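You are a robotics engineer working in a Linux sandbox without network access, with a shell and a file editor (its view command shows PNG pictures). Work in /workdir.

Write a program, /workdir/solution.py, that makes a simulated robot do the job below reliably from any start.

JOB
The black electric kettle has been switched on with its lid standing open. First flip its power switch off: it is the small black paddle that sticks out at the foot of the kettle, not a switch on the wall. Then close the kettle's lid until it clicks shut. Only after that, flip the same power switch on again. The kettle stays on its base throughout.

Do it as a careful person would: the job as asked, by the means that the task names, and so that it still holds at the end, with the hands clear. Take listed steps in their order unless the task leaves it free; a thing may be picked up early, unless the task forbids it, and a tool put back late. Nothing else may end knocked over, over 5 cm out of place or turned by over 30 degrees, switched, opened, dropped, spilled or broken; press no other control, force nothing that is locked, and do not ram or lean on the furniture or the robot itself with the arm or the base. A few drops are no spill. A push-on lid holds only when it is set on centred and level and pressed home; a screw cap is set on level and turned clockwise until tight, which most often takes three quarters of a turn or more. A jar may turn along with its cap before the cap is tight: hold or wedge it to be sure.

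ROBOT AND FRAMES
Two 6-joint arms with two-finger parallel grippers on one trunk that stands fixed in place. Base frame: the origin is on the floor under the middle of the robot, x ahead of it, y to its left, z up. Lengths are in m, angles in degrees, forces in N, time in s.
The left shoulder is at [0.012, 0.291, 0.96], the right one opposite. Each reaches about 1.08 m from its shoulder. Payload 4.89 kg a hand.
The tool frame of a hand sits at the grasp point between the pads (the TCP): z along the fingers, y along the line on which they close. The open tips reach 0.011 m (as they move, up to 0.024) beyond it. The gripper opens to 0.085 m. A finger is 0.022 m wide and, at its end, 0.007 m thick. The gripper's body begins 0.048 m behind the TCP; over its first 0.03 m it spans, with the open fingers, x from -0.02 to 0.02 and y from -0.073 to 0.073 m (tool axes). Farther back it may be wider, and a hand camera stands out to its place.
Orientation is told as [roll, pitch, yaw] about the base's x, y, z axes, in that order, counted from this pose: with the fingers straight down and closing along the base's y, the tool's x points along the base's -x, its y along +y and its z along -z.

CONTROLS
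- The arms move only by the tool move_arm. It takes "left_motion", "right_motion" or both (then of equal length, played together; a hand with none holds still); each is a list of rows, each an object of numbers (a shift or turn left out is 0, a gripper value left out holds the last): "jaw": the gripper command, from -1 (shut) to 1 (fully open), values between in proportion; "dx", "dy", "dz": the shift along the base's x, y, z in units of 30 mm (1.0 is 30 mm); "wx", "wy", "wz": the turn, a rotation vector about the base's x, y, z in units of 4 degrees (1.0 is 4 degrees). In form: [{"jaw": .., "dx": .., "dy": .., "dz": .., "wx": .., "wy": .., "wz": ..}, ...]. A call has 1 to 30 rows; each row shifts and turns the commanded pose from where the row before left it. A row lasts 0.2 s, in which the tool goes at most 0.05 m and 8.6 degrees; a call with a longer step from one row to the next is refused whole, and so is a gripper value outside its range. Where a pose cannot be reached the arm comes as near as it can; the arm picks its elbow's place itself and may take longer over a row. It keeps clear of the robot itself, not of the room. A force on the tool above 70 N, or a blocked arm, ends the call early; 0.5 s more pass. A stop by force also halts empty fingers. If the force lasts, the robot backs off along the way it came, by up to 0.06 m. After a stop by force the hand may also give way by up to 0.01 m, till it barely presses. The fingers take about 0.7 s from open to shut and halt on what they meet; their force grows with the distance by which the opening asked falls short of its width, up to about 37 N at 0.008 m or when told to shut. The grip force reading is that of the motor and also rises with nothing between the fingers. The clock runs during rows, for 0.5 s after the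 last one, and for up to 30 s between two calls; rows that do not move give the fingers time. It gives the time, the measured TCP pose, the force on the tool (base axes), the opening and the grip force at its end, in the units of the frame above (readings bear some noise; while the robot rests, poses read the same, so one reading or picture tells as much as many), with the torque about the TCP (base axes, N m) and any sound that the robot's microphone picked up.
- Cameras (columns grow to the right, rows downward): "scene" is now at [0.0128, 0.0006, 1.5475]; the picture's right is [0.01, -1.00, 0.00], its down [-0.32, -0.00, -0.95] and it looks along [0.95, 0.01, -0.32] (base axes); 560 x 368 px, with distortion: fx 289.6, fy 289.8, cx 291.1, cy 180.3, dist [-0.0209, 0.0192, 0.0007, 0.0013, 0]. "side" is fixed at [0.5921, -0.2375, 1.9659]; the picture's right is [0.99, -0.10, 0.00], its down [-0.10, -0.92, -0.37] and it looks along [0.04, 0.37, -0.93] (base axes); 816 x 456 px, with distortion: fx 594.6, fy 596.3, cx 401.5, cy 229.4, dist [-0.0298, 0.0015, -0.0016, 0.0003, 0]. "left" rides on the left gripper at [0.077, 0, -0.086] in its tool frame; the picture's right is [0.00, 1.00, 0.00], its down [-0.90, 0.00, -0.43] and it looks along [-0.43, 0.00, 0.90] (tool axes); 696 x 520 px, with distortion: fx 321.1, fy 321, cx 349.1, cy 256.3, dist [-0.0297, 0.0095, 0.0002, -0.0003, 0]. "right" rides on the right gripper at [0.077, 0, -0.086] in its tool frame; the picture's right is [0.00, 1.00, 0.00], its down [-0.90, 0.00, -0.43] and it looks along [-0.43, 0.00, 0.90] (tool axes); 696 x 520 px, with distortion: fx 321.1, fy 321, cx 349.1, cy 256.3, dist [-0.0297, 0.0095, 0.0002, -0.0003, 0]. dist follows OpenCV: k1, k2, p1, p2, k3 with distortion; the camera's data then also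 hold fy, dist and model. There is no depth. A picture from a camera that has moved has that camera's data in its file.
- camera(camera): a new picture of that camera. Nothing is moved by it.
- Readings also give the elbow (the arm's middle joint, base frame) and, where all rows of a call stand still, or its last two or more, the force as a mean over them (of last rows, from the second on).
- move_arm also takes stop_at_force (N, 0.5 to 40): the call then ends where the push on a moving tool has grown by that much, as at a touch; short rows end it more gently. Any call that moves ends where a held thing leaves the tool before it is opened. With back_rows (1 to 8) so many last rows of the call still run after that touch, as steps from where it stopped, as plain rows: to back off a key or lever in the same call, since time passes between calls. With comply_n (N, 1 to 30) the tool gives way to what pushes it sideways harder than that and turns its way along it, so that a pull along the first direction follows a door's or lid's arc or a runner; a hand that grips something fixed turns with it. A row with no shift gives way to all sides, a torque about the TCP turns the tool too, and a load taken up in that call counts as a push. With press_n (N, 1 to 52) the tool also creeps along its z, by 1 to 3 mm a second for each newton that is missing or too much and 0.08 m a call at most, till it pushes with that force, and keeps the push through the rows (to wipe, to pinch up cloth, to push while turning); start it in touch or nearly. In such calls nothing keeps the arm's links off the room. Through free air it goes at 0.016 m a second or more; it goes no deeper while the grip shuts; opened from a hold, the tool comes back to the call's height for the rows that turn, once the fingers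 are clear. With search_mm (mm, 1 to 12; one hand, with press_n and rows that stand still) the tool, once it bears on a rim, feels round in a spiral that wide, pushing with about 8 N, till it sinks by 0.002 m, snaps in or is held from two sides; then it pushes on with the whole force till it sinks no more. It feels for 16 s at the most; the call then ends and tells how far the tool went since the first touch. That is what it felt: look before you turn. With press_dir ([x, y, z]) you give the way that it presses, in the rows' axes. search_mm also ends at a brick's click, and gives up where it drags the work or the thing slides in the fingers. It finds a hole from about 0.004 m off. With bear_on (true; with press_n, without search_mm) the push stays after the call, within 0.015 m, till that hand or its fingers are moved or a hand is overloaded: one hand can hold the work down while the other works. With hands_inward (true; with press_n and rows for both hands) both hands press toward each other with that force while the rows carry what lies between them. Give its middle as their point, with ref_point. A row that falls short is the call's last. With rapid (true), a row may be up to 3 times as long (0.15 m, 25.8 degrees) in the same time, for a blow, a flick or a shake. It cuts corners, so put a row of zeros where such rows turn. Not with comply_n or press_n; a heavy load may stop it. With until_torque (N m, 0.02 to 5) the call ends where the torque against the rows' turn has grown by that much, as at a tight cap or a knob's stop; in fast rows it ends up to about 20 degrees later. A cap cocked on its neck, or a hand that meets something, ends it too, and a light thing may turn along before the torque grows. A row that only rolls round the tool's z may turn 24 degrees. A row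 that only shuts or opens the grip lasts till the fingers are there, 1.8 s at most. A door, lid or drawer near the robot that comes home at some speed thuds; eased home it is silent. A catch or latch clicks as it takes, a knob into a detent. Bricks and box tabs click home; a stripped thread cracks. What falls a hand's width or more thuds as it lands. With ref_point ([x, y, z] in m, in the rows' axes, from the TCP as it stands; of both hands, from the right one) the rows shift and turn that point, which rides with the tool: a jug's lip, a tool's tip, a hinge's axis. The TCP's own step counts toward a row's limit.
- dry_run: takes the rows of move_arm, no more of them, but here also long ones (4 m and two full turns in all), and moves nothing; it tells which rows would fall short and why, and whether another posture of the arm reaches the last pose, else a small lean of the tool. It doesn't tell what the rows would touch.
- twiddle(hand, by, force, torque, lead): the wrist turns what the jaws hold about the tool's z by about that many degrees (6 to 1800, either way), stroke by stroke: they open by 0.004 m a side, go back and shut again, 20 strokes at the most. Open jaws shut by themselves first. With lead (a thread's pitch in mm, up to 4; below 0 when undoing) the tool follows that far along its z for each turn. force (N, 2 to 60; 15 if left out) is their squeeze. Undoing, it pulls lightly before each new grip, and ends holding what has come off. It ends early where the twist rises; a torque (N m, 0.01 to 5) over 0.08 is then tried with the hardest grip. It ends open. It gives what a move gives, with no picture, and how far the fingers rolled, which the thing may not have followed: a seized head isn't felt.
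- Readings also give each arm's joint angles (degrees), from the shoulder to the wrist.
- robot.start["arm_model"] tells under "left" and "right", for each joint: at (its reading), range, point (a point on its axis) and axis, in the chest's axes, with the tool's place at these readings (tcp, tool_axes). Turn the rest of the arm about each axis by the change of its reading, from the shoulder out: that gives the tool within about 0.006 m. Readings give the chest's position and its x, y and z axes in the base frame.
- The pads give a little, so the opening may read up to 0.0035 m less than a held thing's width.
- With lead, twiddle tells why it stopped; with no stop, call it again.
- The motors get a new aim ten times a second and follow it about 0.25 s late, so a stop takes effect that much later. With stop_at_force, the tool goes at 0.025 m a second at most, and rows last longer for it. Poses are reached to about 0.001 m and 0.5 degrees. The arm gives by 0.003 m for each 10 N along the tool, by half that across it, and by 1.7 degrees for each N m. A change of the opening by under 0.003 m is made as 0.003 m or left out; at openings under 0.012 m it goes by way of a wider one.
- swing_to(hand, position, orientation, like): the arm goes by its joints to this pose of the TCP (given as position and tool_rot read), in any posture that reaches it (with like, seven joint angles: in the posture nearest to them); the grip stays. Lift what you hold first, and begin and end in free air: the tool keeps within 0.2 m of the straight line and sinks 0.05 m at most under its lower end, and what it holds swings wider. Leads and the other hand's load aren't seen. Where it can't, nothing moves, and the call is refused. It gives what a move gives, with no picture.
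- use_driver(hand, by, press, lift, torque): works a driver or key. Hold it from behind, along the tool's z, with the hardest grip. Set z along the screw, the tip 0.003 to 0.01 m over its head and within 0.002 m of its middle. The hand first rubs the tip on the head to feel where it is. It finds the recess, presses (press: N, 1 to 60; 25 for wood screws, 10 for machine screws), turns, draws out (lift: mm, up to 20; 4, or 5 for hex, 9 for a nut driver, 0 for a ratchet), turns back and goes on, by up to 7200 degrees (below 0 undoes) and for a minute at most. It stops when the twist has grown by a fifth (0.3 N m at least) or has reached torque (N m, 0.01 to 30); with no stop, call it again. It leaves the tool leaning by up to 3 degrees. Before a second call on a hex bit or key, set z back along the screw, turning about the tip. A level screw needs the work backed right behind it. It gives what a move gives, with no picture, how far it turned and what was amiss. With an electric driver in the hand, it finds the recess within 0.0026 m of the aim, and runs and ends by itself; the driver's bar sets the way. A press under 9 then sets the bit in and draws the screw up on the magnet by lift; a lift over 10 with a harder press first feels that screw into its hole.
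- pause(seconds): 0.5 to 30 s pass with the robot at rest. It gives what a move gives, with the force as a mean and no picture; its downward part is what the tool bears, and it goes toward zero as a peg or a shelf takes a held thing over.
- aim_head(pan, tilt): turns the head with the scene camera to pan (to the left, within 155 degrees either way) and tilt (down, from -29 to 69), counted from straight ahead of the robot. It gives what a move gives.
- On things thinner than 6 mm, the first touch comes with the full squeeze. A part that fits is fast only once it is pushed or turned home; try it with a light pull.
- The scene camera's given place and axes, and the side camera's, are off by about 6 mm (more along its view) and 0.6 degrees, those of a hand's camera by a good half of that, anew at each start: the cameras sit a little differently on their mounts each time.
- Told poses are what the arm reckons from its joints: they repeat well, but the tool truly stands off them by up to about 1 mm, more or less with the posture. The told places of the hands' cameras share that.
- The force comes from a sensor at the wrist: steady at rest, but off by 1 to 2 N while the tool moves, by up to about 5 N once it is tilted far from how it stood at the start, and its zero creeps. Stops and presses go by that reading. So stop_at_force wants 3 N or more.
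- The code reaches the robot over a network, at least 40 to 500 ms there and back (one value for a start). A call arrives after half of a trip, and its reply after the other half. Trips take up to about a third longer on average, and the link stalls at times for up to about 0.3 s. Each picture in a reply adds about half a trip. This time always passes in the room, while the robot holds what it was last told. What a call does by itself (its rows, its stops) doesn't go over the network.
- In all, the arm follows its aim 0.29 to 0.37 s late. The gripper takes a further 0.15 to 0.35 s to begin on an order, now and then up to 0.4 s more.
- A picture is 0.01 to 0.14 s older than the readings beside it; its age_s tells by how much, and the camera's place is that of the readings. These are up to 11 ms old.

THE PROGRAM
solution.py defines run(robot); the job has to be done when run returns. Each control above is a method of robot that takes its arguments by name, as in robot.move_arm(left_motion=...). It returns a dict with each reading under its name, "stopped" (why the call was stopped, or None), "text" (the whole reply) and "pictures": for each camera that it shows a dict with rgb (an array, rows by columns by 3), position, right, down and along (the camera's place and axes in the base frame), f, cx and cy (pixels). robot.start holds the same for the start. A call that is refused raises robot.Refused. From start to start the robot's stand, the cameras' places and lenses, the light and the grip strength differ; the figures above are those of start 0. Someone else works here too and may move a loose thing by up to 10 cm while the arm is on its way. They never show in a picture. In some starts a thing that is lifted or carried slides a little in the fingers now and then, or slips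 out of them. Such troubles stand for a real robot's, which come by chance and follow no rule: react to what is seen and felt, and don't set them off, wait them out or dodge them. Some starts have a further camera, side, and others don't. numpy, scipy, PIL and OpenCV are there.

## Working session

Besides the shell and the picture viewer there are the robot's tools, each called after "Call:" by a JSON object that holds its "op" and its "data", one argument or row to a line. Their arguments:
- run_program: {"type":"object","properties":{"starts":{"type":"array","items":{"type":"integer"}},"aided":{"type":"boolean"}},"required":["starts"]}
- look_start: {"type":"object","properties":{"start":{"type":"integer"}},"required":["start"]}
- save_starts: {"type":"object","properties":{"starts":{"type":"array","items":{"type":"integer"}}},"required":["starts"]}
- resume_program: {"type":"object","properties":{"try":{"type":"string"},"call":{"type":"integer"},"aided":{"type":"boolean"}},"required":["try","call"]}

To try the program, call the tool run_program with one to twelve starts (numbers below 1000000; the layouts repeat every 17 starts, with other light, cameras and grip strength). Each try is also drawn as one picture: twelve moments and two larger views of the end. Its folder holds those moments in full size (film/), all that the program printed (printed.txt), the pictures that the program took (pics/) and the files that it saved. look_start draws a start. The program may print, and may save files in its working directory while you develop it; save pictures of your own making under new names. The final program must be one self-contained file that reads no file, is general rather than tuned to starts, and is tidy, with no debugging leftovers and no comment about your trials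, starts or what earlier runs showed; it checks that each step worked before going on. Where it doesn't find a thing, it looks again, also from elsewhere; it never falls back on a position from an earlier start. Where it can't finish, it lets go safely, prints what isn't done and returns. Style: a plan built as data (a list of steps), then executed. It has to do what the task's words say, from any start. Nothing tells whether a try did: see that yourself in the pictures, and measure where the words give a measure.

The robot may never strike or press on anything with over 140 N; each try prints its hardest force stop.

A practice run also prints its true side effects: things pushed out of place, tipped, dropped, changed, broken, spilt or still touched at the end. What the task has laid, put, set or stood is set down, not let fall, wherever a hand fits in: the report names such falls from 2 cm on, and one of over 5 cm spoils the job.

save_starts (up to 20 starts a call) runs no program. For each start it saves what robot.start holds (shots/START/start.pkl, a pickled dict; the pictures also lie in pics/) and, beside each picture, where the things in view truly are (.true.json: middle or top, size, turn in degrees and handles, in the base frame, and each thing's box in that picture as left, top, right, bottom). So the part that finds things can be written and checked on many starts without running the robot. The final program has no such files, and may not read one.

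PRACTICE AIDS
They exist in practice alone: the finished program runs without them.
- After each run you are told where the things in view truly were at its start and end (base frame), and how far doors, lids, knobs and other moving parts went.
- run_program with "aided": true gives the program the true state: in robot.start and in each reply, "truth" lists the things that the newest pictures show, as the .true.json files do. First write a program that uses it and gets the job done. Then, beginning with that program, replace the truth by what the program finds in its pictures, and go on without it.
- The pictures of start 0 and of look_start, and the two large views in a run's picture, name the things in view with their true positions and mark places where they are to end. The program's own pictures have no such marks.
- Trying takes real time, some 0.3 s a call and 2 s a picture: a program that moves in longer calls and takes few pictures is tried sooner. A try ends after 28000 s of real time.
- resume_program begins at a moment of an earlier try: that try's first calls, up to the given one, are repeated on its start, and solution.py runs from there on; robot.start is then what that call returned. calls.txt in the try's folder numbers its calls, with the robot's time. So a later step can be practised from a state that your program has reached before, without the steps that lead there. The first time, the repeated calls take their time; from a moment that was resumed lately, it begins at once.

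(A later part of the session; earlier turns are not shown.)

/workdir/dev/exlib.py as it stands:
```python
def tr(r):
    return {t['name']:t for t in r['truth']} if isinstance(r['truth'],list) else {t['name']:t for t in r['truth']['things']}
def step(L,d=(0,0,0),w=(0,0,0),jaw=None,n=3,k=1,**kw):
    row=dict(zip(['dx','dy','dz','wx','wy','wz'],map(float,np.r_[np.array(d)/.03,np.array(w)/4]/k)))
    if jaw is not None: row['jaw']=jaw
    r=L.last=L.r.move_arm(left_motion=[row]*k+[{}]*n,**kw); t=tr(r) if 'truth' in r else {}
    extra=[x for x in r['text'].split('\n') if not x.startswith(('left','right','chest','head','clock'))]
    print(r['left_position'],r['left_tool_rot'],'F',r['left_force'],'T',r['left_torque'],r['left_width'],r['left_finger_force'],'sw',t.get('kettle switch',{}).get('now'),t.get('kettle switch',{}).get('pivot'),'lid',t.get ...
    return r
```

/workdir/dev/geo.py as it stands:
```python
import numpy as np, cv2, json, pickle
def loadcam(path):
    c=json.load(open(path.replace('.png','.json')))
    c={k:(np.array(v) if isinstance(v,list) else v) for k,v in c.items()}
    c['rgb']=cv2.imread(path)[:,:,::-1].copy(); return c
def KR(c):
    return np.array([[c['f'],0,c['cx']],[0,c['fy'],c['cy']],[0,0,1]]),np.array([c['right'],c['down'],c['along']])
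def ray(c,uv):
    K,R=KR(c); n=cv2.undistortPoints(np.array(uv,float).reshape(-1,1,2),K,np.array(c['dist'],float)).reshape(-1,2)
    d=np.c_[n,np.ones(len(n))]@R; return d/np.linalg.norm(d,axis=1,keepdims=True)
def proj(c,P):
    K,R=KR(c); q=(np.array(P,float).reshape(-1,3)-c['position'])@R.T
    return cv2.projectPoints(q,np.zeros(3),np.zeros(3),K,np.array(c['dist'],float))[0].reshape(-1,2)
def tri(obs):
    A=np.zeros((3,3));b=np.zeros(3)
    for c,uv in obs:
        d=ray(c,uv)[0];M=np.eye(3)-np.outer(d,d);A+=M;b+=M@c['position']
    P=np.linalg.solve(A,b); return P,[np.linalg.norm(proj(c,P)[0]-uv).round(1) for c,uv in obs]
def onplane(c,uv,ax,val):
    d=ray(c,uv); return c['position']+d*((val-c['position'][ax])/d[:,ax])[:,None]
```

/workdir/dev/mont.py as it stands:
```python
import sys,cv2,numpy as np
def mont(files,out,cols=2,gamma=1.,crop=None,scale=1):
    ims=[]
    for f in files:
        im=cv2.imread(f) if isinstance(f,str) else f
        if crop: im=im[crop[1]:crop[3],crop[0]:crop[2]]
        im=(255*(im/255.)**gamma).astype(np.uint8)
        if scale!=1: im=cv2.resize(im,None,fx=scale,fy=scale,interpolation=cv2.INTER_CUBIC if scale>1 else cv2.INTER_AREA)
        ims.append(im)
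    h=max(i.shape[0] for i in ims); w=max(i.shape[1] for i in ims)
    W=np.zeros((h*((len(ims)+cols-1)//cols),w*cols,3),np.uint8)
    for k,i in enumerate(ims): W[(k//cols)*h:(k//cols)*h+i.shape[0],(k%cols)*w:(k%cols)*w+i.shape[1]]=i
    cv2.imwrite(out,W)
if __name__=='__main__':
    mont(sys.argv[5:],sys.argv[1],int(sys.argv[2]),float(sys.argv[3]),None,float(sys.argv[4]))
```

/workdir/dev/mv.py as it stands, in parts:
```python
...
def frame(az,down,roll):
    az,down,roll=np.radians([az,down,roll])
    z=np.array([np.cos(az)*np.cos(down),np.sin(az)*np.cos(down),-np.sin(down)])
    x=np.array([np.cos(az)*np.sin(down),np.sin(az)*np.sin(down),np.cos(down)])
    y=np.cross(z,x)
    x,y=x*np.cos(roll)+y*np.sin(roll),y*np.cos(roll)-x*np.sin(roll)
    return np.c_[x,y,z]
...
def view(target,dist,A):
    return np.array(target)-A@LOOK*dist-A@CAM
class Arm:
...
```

```bash
cd /workdir; ls runs; cat > dev/ex8.py <<'E'
Z=np.array([0,0,1.])
def run(robot):
    L=Arm(robot,'left'); Rr=Arm(robot,'right')
    def go(P,A=None,jaw=None,step=.048,turn=8.4,still=0,**kw):
        rows=L.rows(P,A,jaw,step,turn)+[{}]*still
        r=L.last=robot.move_arm(left_motion=rows,**kw); return r
    pv=np.array(tr(robot.start)['kettle switch']['pivot']); H=np.array(tr(robot.start)['kettle lid']['pivot']); u=np.array([-.5,.866,0]); ax=np.cross(u,Z)
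    def flip(a0,a1):
        A=frame(-60,69-a0,180)
        P=pv+.044*(u*np.cos(np.radians(a0))-Z*np.sin(np.radians(a0)))-A[:,2]*.010
        go(P-A[:,2]*.06,A,jaw=.1)
        go(P,A,step=.02)
        step(L,jaw=-1,n=0)
        t=step(L,w=ax*(a0-a1),k=2,n=0,ref_point=list(pv-L.pose()[0]))['clock']
        step(L,jaw=.1,n=0)
        p,a=L.pose(); go(p-a[:,2]*.10,a); return t
    toff=flip(14,0)
    L.last=robot.move_arm(right_motion=Rr.rows([.30,-.42,1.33],None))
    f=np.array([1.,0,0])
    def pose(phi,rho=.078):
        A=frame(0,np.interp(phi,[10,100],[50,28]),180)
        return H+rho*(f*np.cos(np.radians(phi))+Z*np.sin(np.radians(phi)))-A[:,2]*.02,A
    C=H+f*.06-Z*.05
    A=frame(-50,48,180); go(view(C,.36,A),A)
    P,A=pose(110)
    go(P-f*.08,A,jaw=.2); go(P,A)
    rows=[]; p,a=L.pose()
    for phi in range(105,20,-5):
        P,A=pose(phi); rows.append(dict(zip(['dx','dy','dz','wx','wy','wz'],map(float,np.r_[(P-p)/.03,np.degrees(Rot.from_matrix(A@a.T).as_rotvec())/4])))); p,a=P,A
    L.last=robot.move_arm(left_motion=rows,stop_at_force=6)
    go(p-Z*.04,a,step=.002,stop_at_force=4)
    for i in range(14):
        r=step(L,-Z*.002,n=1)
        if 'click' in r['text'] or r['left_force'][2]>35: break
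    fl=r['left_force']
    step(L,Z*.03,k=2,n=0); step(L,[-.1,0,.02],k=3,n=0)
    A=frame(-50,48,180); go(view(C,.36,A),A)
    t0=flip(0,14); r=L.last
    while tr(r)['kettle switch']['now']>7 and r['clock']-t0<400:
        r=robot.pause(seconds=.5 if r['clock']-t0<30 else 3)
    print('RESULT off at',toff,'on at',t0,'stayed on for',round(r['clock']-t0,1),'lid force',fl)
E
cat dev/mv.py dev/exlib.py dev/ex8.py | sed "s/^    print(r\['left_position'\]/    if 0: print(r['left_position']/" > solution.py
```

```text
002_start1
004_start0
005_start0
006_start0
007_start0
008_start1
008_start2
009_start1
010_start1
```

Call:
{"op": "run_program", "data": {
  "starts": [1,2,3],
  "aided": true
}}

```text
start 1: the program ran to its end; ended at 67 s after 38 calls; force stops 0; side effects: none; picture: runs/011_start1/film.png
truly, at the start (base frame, m): kettle switch middle [0.754, 0.024, 0.94], turned to 14.0 degrees (shut 0.0, open 14.0); kettle lid middle [0.753, -0.074, 1.183], turned to 81.9 degrees (shut 0.0, open 82.0); espresso machine power button middle [0.676, -0.311, 1.162], slid to -0.0 (shut 0.0, open 0.003); espresso machine single shot button middle [0.676, -0.353, 1.162], slid to -0.0 (shut 0.0, open 0.003); espresso machine double shot button middle [0.676, -0.395, 1.162], slid to -0.0 (shut 0.0, open 0.003)
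truly, at the end (base frame, m): kettle switch middle [0.753, 0.024, 0.949], turned to 0.0 degrees (shut 0.0, open 14.0); kettle lid middle [0.804, -0.074, 1.125], turned to -0.0 degrees (shut 0.0, open 82.0); electric kettle middle [0.776, -0.073, 1.024], turned 180.0 degrees; kettle base middle [0.805, -0.078, 0.921], turned 90.0 degrees; kettle cord middle [0.97, 0.051, 0.974]; espresso machine cord middle [0.998, -0.017, 0.949]; kettle plug middle [1.02, 0.072, 1.166], turned -90.0 degrees; espresso machine plug middle [1.02, 0.146, 1.166], turned -90.0 degrees; wooden canister lid middle [0.8, 0.418, 1.034], turned -90.0 degrees; orange canister middle [0.8, 0.418, 0.971], turned -76.0 degrees; brew head clamp lever middle [0.755, -0.263, 1.182], turned to 0.0 degrees (shut 0.0, open 80.0); espresso machine double shot button middle [0.676, -0.395, 1.162], slid to -0.0 (shut 0.0, open 0.003); espresso machine power button middle [0.676, -0.311, 1.162], slid to -0.0 (shut 0.0, open 0.003); espresso machine single shot button middle [0.676, -0.353, 1.162], slid to -0.0 (shut 0.0, open 0.003); pan top drawer middle [0.669, 0.391, 0.744], slid to 0.0 (shut 0.0, open 0.445); steel frothing jug middle [0.736, -0.333, 0.993], turned -90.0 degrees
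truly, parts that move: kettle switch turns from 0 (shut) to 14 (open) degrees: 14 at the start, 0 to 14 on the way, 0 at the end; kettle lid turns from 0 (shut) to 82 (open) degrees: 81.9 at the start, -0 to 81.9 on the way, -0 at the end; espresso machine power button slides from 0 (shut) to 3 (open) mm: -0 at the start, -0 to -0 on the way, -0 at the end; espresso machine single shot button slides from 0 (shut) to 3 (open) mm: -0 at the start, -0 to -0 on the way, -0 at the end; espresso machine double shot button slides from 0 (shut) to 3 (open) mm: -0 at the start, -0 to -0 on the way, -0 at the end; brew head clamp lever turns from 0 (shut) to 80 (open) degrees: 0 at the start, 0 to 0 on the way, 0 at the end; pan top drawer slides from 0 (shut) to 445 (open) mm: 0 at the start, 0 to 0 on the way, 0 at the end; brew head seal slides from 0 (shut) to 12 (open) mm: 0 at the start, 0 to 0 on the way, 0 at the end
RESULT off at 7.6 on at 47.1 stayed on for 19.5 lid force [1.8, -0.5, 11.3]

start 2: the program ran to its end; ended at 70 s after 40 calls; force stops 0; side effects: none; picture: runs/011_start2/film.png
truly, at the start (base frame, m): kettle switch middle [0.804, 0.024, 0.94], turned to 14.0 degrees (shut 0.0, open 14.0); kettle lid middle [0.803, -0.074, 1.183], turned to 81.9 degrees (shut 0.0, open 82.0); espresso machine power button middle [0.726, -0.311, 1.162], slid to -0.0 (shut 0.0, open 0.003)
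truly, at the end (base frame, m): kettle switch middle [0.804, 0.024, 0.949], turned to 0.0 degrees (shut 0.0, open 14.0); kettle lid middle [0.854, -0.074, 1.125], turned to -0.0 degrees (shut 0.0, open 82.0); electric kettle middle [0.827, -0.073, 1.024], turned 179.0 degrees; kettle base middle [0.855, -0.078, 0.921], turned 90.0 degrees; kettle cord middle [1.02, 0.051, 0.974]; espresso machine cord middle [1.048, -0.017, 0.949]; kettle plug middle [1.07, 0.072, 1.166], turned -90.0 degrees; espresso machine plug middle [1.07, 0.146, 1.166], turned -90.0 degrees; wooden canister lid middle [0.85, 0.418, 1.034], turned -90.0 degrees; orange canister middle [0.85, 0.418, 0.971], turned -76.0 degrees; espresso machine socket switch middle [1.079, 0.146, 1.204], turned to 14.0 degrees (shut 0.0, open 14.0); brew head clamp lever middle [0.805, -0.263, 1.182], turned to 0.0 degrees (shut 0.0, open 80.0); espresso machine power button middle [0.726, -0.311, 1.162], slid to -0.0 (shut 0.0, open 0.003); pan top drawer middle [0.719, 0.391, 0.744], slid to 0.0 (shut 0.0, open 0.445); steel frothing jug middle [0.786, -0.333, 0.993], turned -90.0 degrees; wooden canister lid middle [0.85, 0.517, 1.034], turned -90.0 degrees
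truly, parts that move: kettle switch turns from 0 (shut) to 14 (open) degrees: 14 at the start, 0 to 14 on the way, 0 at the end; kettle lid turns from 0 (shut) to 82 (open) degrees: 81.9 at the start, -0 to 81.9 on the way, -0 at the end; espresso machine power button slides from 0 (shut) to 3 (open) mm: -0 at the start, -0 to -0 on the way, -0 at the end; espresso machine socket switch turns from 0 (shut) to 14 (open) degrees: 14 at the start, 14 to 14 on the way, 14 at the end; brew head clamp lever turns from 0 (shut) to 80 (open) degrees: 0 at the start, 0 to 0 on the way, 0 at the end; pan top drawer slides from 0 (shut) to 445 (open) mm: 0 at the start, 0 to 0 on the way, 0 at the end; brew head seal slides from 0 (shut) to 12 (open) mm: 0 at the start, 0 to 0 on the way, 0 at the end; glass cupboard lower left flap turns from 0 (shut) to 88 (open) degrees: 0 at the start, 0 to 0 on the way, 0 at the end
RESULT off at 8.8 on at 50.9 stayed on for 19.1 lid force [1.9, -0.8, 17.8]

start 3: the program ran to its end; ended at 64 s after 39 calls; force stops 0; side effects: none; picture: runs/011_start3/film.png
truly, at the start (base frame, m): kettle switch middle [0.854, 0.024, 0.94], turned to 14.0 degrees (shut 0.0, open 14.0); kettle lid middle [0.853, -0.074, 1.183], turned to 81.9 degrees (shut 0.0, open 82.0)
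truly, at the end (base frame, m): kettle switch middle [0.854, 0.024, 0.949], turned to 0.0 degrees (shut 0.0, open 14.0); kettle lid middle [0.904, -0.074, 1.125], turned to -0.0 degrees (shut 0.0, open 82.0); electric kettle middle [0.877, -0.073, 1.024], turned 179.0 degrees; kettle base middle [0.905, -0.078, 0.921], turned 90.0 degrees; kettle cord middle [1.07, 0.051, 0.974]; espresso machine cord middle [1.098, -0.017, 0.949]; kettle plug middle [1.12, 0.072, 1.166], turned -90.0 degrees; espresso machine plug middle [1.12, 0.146, 1.166], turned -90.0 degrees; wooden canister lid middle [0.9, 0.418, 1.034], turned -90.0 degrees; orange canister middle [0.9, 0.418, 0.971], turned -76.0 degrees; brew head clamp lever middle [0.855, -0.263, 1.182], turned to 0.0 degrees (shut 0.0, open 80.0); espresso machine power button middle [0.776, -0.311, 1.162], slid to -0.0 (shut 0.0, open 0.003); pan top drawer middle [0.769, 0.391, 0.744], slid to 0.0 (shut 0.0, open 0.445); steel frothing jug middle [0.836, -0.333, 0.993], turned -90.0 degrees; brew head seal middle [0.84, -0.353, 1.103], slid to 0.0 (shut 0.0, open 0.012); orange canister middle [0.9, 0.517, 0.971], turned -76.0 degrees
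truly, parts that move: kettle switch turns from 0 (shut) to 14 (open) degrees: 14 at the start, 0 to 14 on the way, 0 at the end; kettle lid turns from 0 (shut) to 82 (open) degrees: 81.9 at the start, -0 to 81.9 on the way, -0 at the end; brew head clamp lever turns from 0 (shut) to 80 (open) degrees: 0 at the start, 0 to 0 on the way, 0 at the end; espresso machine power button slides from 0 (shut) to 3 (open) mm: -0 at the start, -0 to -0 on the way, -0 at the end; pan top drawer slides from 0 (shut) to 445 (open) mm: 0 at the start, 0 to 0 on the way, 0 at the end; brew head seal slides from 0 (shut) to 12 (open) mm: 0 at the start, 0 to 0 on the way, 0 at the end; espresso machine single shot button slides from 0 (shut) to 3 (open) mm: -0 at the start, -0 to -0 on the way, -0 at the end; glass cupboard lower left flap turns from 0 (shut) to 88 (open) degrees: 0 at the start, 0 to 0 on the way, 0 at the end
RESULT off at 7.9 on at 44.2 stayed on for 19.7 lid force [3.6, -0.5, 12.0]
```

```bash
cd /workdir/dev; python3 - <<'E'
from geo import *
from mont import mont
import os
rows=[]
ids=sorted(int(x) for x in os.listdir('../shots'))
ims=[]
for i in ids[:24]:
    s=pickle.load(open(f'../shots/{i}/start.pkl','rb'))
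    t={x['name']:x for x in json.load(open(f'../shots/{i}/pics/000_scene.true.json'))['things']}
    lamp=np.array(t['kettle switch']['centre'])+[0,0,.003]
    for c in ('scene','left','right','side'):
        p=s['pictures'][c]; u,v=proj(p,lamp)[0].round().astype(int)
        im=cv2.copyMakeBorder(p['rgb'],40,40,40,40,0)[v+20:v+60,u+20:u+60,::-1]
        ims.append(cv2.resize(im,None,fx=3,fy=3,interpolation=cv2.INTER_NEAREST))
mont(ims,'../pics/m5.png',12,1)
E
```

```text
(no output)
```

View /workdir/pics/m5.png

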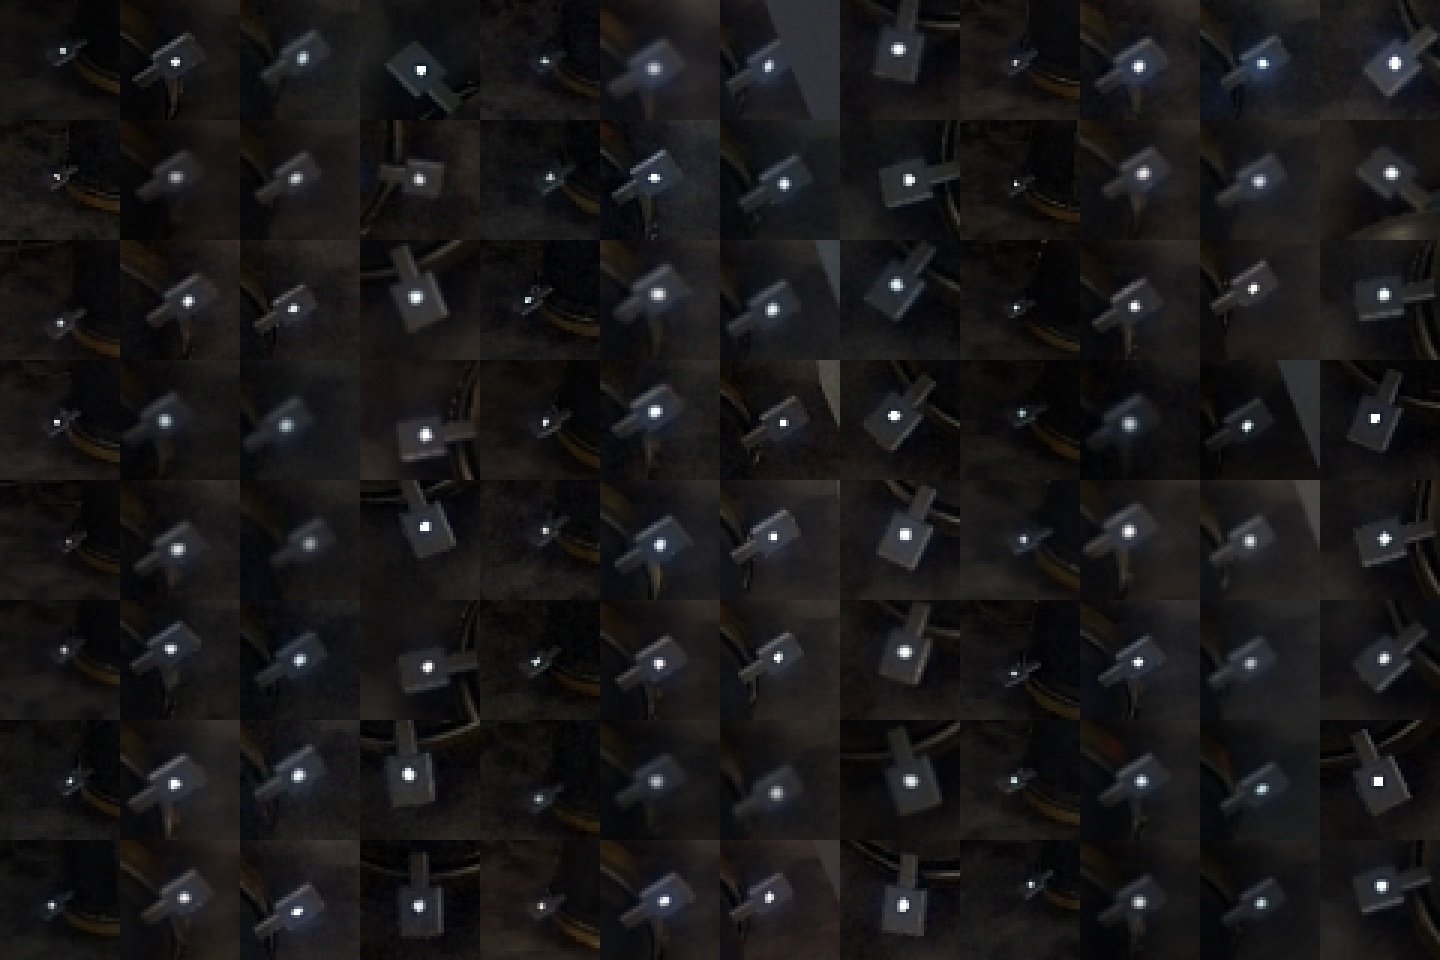

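```bash
cd /workdir/dev; cat > t_lamp.py <<'E'
from geo import *
import os,time,itertools
np.set_printoptions(precision=3,suppress=True,linewidth=200)
def spots(rgb,radius=4,count=6):
    img=rgb.astype(np.float32)
    light=cv2.GaussianBlur(img[...,1]+img[...,2],(0,0),radius/6)/2
    ring=cv2.circle(np.zeros((2*radius+1,)*2,np.uint8),(radius,radius),radius,1)
    around=cv2.dilate(light,ring)
    score=(light-around)/(around+25)
    blue=img[...,2]-img[...,0]
    tint=cv2.GaussianBlur(blue,(0,0),radius*.6)-cv2.blur(blue,(8*radius+1,)*2)
    peak=(score==cv2.dilate(score,np.ones((2*radius+1,)*2,np.uint8)))&(score>.25)
    v,u=np.nonzero(peak); o=np.argsort(-score[v,u])[:count]
    return [(u[i],v[i],score[v[i],u[i]],tint[v[i],u[i]]) for i in o]
for i in sorted(int(x) for x in os.listdir('../shots')):
    s=pickle.load(open(f'../shots/{i}/start.pkl','rb'))
    t={x['name']:x for x in json.load(open(f'../shots/{i}/pics/000_scene.true.json'))['things']}
    lamp=np.array(t['kettle switch']['centre'])+[0,0,.003]
    out=[];t0=time.process_time();obs=[]
    for c in ('scene','left','right','side'):
        p=s['pictures'][c]; uv=proj(p,lamp)[0]; sp=spots(p['rgb'],count=20)
        k=[j for j,x in enumerate(sp) if np.hypot(*(uv-x[:2]))<14]
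        if k: obs.append((p,np.array(sp[k[0]][:2],float)))
        oth=[x for j,x in enumerate(sp) if j not in k[:1]]
        out.append((f'#{k[0]} {sp[k[0]][2]:.2f} t{sp[k[0]][3]:4.1f}' if k else '   none     ')+(f' /{len(oth):2d} {oth[0][2]:.2f} t{max(x[3] for x in oth):4.1f}' if oth else ' / 0           '))
    print(f'{i:6d}',' | '.join(out),(tri(obs[:3])[0]-lamp)*1000,round(time.process_time()-t0,2))
E
python3 t_lamp.py
```

```text
     0 #2 1.46 t 6.9 /19 1.78 t 5.1 | #0 2.30 t 9.8 / 5 0.56 t 8.9 | #0 1.33 t11.9 / 9 0.45 t 2.7 | #0 2.49 t10.9 / 4 0.43 t 3.8 [-12.33   -3.153  13.023] 0.05
     1 #0 1.55 t 7.2 /19 1.10 t 6.6 | #0 0.68 t14.2 / 3 0.47 t 1.3 | #0 1.25 t13.4 / 8 0.56 t 3.1 | #0 1.86 t 7.3 /15 0.68 t 7.7 [11.103 -4.627 -6.687] 0.04
     2 #3 1.10 t 7.5 /19 1.32 t 3.8 | #0 1.44 t17.0 / 3 0.37 t 3.1 | #0 1.32 t21.9 / 9 0.67 t 8.8 | #0 0.87 t12.5 /19 0.57 t 3.1 [-5.746  1.586  7.243] 0.03
     3 #6 1.04 t 4.3 /19 1.48 t 2.3 | #0 1.07 t 4.8 / 4 0.69 t-0.3 | #0 1.44 t 6.8 / 9 0.90 t 0.1 | #0 1.57 t 4.8 /19 0.59 t 8.1 [-10.019  -0.372   8.35 ] 0.02
     4 #1 1.33 t 7.1 /19 1.40 t 5.5 | #0 1.87 t11.7 /12 1.15 t21.2 | #0 1.89 t11.5 / 7 0.64 t 8.5 | #0 1.51 t 6.9 /16 0.58 t 8.4 [-12.6    -4.649  12.001] 0.03
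     5 #1 1.31 t 3.5 /19 1.35 t 4.5 | #0 1.01 t 8.2 /10 0.54 t 8.6 | #0 1.16 t13.4 /10 0.69 t 3.7 | #0 1.32 t 8.1 / 8 0.63 t 7.2 [ 2.321  3.3   -5.818] 0.03
     6 #0 1.40 t 5.7 /19 1.20 t 1.4 | #0 1.92 t 8.4 / 2 0.68 t-2.3 | #0 1.55 t 8.6 / 6 0.68 t-0.3 | #0 1.32 t 8.6 / 9 0.53 t13.2 [ 28.498   1.147 -30.365] 0.03
     7 #1 1.41 t 6.7 /19 1.47 t 2.2 | #0 1.13 t 8.7 / 8 0.50 t14.5 | #0 1.51 t10.1 / 7 0.67 t 4.4 | #0 1.33 t12.1 /19 0.81 t 9.6 [-0.468  3.594  2.095] 0.03
     8 #0 1.51 t 4.9 /19 1.36 t 4.6 | #0 1.86 t 7.0 /11 0.63 t 3.8 | #0 1.79 t 3.3 / 7 0.99 t 1.5 | #0 1.87 t 9.5 /19 0.76 t 9.3 [ 10.033   0.806 -14.102] 0.03
     9 #0 1.44 t 5.7 /19 1.43 t 2.6 | #0 1.16 t11.3 / 3 0.35 t 1.4 | #0 1.13 t11.0 / 7 0.53 t 1.8 | #0 1.25 t 7.9 /15 0.44 t 4.2 [-4.863 -4.206  5.336] 0.03
    10 #0 1.43 t 7.0 /19 1.21 t 9.4 | #0 1.70 t14.3 /11 0.60 t 7.3 | #0 1.98 t 9.0 / 9 0.73 t 0.8 | #0 2.21 t10.0 /19 0.94 t 8.6 [-13.538  -2.522  11.544] 0.04
    11 #0 1.53 t 9.2 /19 1.14 t12.1 | #0 1.44 t11.1 /10 0.85 t 7.0 | #0 2.22 t 7.6 /13 0.56 t 3.7 | #0 2.89 t 7.4 /19 1.26 t 9.7 [ 3.272 -5.707  3.545] 0.03
    12 #5 0.71 t 2.3 /19 1.13 t 4.7 | #0 1.31 t 8.8 / 2 0.58 t-0.2 | #0 0.91 t 7.5 / 6 0.43 t-3.8 | #0 2.16 t 8.1 /16 0.69 t12.0 [-12.95   -2.374  12.634] 0.03
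    13 #0 1.32 t 5.5 /19 1.30 t 1.3 | #0 1.45 t15.6 / 8 0.97 t 5.2 | #1 1.26 t11.3 / 8 1.47 t 1.9 | #0 1.49 t 8.7 /19 0.86 t 8.6 [ 0.55  -3.268  5.422] 0.03
    14 #0 1.30 t10.0 /19 0.82 t 8.9 | #0 1.36 t 7.5 / 5 0.35 t-0.1 | #0 1.31 t 7.8 / 8 0.70 t50.5 | #0 1.97 t10.1 /18 1.07 t 7.5 [ 0.094 -6.27  -0.292] 0.03
    15 #0 1.39 t 3.8 /19 1.05 t10.2 | #0 1.49 t 9.2 /11 1.07 t14.2 | #0 1.26 t11.6 / 7 0.52 t10.8 | #0 2.23 t 4.6 /18 0.59 t 7.3 [-22.62   -6.11   22.527] 0.03
    16 #0 1.65 t 6.1 /19 1.62 t 6.1 | #0 1.80 t10.2 / 8 0.62 t 1.7 | #0 1.73 t 8.7 /13 0.55 t 1.4 | #0 1.61 t 6.2 /19 0.77 t 2.2 [-2.203 -0.162  1.971] 0.03
    17 #0 1.08 t 5.4 /19 0.97 t 7.7 | #0 1.97 t10.1 / 8 0.48 t 8.0 | #0 0.97 t 8.2 / 8 0.55 t 3.4 | #0 2.11 t 7.3 /19 1.44 t 2.2 [ 18.029  -1.167 -18.618] 0.03
    18 #0 1.37 t 7.0 /19 1.17 t 3.6 | #0 1.82 t10.7 / 8 1.07 t 3.4 | #0 1.68 t12.3 / 7 1.06 t 6.8 | #0 1.51 t 7.7 /15 0.70 t 4.0 [-2.864 -5.962  1.151] 0.03
    19 #0 1.36 t 7.6 /19 0.89 t 1.0 | #0 1.11 t10.8 / 8 0.50 t 5.7 | #0 1.13 t 7.0 / 8 0.53 t 5.5 | #0 1.62 t 7.3 /15 0.61 t 3.7 [  7.576   0.039 -12.783] 0.03
    20 #0 1.49 t 6.8 /19 1.33 t 4.9 | #0 1.94 t14.4 / 3 0.37 t 8.9 | #0 1.46 t13.0 / 8 0.65 t 2.4 | #0 2.56 t 7.1 /19 0.72 t14.9 [ 3.736  2.044 -0.542] 0.03
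   100 #0 1.83 t 7.9 /19 0.81 t 4.5 | #0 1.68 t 9.5 / 4 1.04 t-4.0 | #0 1.32 t15.1 /11 0.70 t 5.0 | #0 1.58 t10.2 /19 0.81 t 9.2 [ 5.225  4.381 -3.547] 0.03
   101 #0 1.52 t 4.6 /19 1.37 t 5.1 | #0 1.66 t17.7 / 9 1.49 t 7.1 | #0 1.68 t10.5 /11 0.72 t 0.3 | #0 1.48 t 8.8 / 8 0.92 t16.0 [ 17.764  -0.748 -20.225] 0.03
   102 #0 1.44 t 6.7 /19 0.82 t 7.8 | #0 1.52 t 7.9 / 4 0.53 t 7.7 | #0 1.85 t 9.5 /11 1.23 t 4.1 | #0 2.38 t10.5 /19 0.71 t 8.2 [-10.12   -6.575  17.276] 0.03
   103 #0 1.28 t 6.2 /19 1.25 t 1.6 | #0 1.62 t11.3 /13 0.89 t16.5 | #0 1.46 t 7.3 /15 0.81 t 1.2 | #0 1.99 t 7.9 /12 0.55 t 2.2 [ 6.751 -3.748 -2.831] 0.04
  1000 #3 1.31 t 7.8 /19 1.57 t 0.7 | #0 1.54 t17.5 /11 0.93 t 6.2 | #0 1.20 t11.8 / 7 1.06 t 1.4 | #0 1.90 t 8.8 /13 0.72 t11.5 [-2.629  1.163  3.943] 0.04
  1001 #0 1.45 t 9.5 /19 1.04 t-0.4 | #0 1.47 t 6.7 /10 0.63 t 3.8 | #0 1.87 t 7.7 /13 0.77 t 5.3 | #0 1.35 t11.5 /19 0.85 t17.1 [-15.912  -1.828  20.427] 0.03
  5002 #0 1.75 t 5.5 /19 1.11 t 4.7 | #0 2.01 t11.0 /11 0.82 t 5.1 | #0 1.68 t 9.1 /18 1.17 t 5.2 | #0 2.01 t 7.5 /19 0.60 t 5.3 [ 1.001 -9.882  1.837] 0.03
  5003 #0 1.77 t 8.2 /19 1.05 t 1.3 | #0 0.75 t 8.9 / 1 0.59 t-5.8 | #0 1.63 t13.5 /10 0.61 t 1.8 | #0 1.49 t 9.2 /19 0.93 t11.4 [-2.218 -3.389  0.73 ] 0.03
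 77777 #0 1.26 t 7.0 /19 1.24 t 3.5 | #0 2.49 t11.1 / 7 0.42 t 4.7 | #0 1.44 t11.7 /13 0.84 t24.3 | #0 1.97 t 9.5 /15 0.57 t18.5 [-3.754  0.43   3.492] 0.03
123456 #0 1.80 t 2.8 /19 1.57 t10.2 | #0 1.91 t13.2 /12 0.89 t10.5 | #0 1.01 t 9.0 / 6 0.77 t 5.9 | #0 2.06 t 9.1 /19 1.00 t 5.7 [-4.968 -3.774 14.521] 0.03
234567 #0 2.02 t11.1 /19 1.51 t 2.0 | #0 1.39 t 6.1 / 8 1.03 t 0.4 | #0 1.92 t15.8 /11 0.43 t 6.5 | #0 2.19 t 7.6 /19 0.58 t 2.9 [  6.7     0.842 -11.146] 0.03
345678 #3 0.98 t 6.8 /19 1.19 t11.1 | #0 1.26 t 9.5 / 6 0.46 t12.0 | #0 1.08 t 8.1 / 6 0.60 t 3.1 | #0 1.73 t 8.8 /19 0.80 t 5.5 [-6.436  0.403  3.259] 0.03
456789 #0 1.42 t 5.2 /19 1.02 t 1.8 | #0 1.69 t 9.0 / 9 0.53 t 4.9 | #0 1.56 t 6.4 / 8 0.66 t 1.1 | #0 1.69 t 9.2 /19 1.11 t10.0 [-8.24  -9.968  4.894] 0.03
567890 #5 1.16 t 6.7 /19 1.59 t 5.7 | #0 1.38 t 7.2 /11 0.54 t 6.3 | #0 1.33 t 8.7 / 8 0.62 t 3.7 | #0 2.07 t 7.2 /19 0.62 t 7.0 [-11.218   1.282   2.813] 0.03
678901 #4 1.19 t 6.2 /19 1.44 t 1.6 | #0 1.64 t 6.8 / 3 1.35 t-0.7 | #0 1.47 t 5.1 /11 0.54 t-0.0 | #0 2.54 t 8.6 /19 0.84 t13.8 [-18.181  -0.244  15.354] 0.03
999999 #1 1.05 t 6.4 /19 1.08 t 4.4 | #0 1.92 t 9.5 /11 0.91 t10.9 | #0 1.25 t 8.3 / 7 0.74 t 1.9 | #0 1.92 t10.4 /19 0.69 t 5.5 [3.14  0.071 0.384] 0.03
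```

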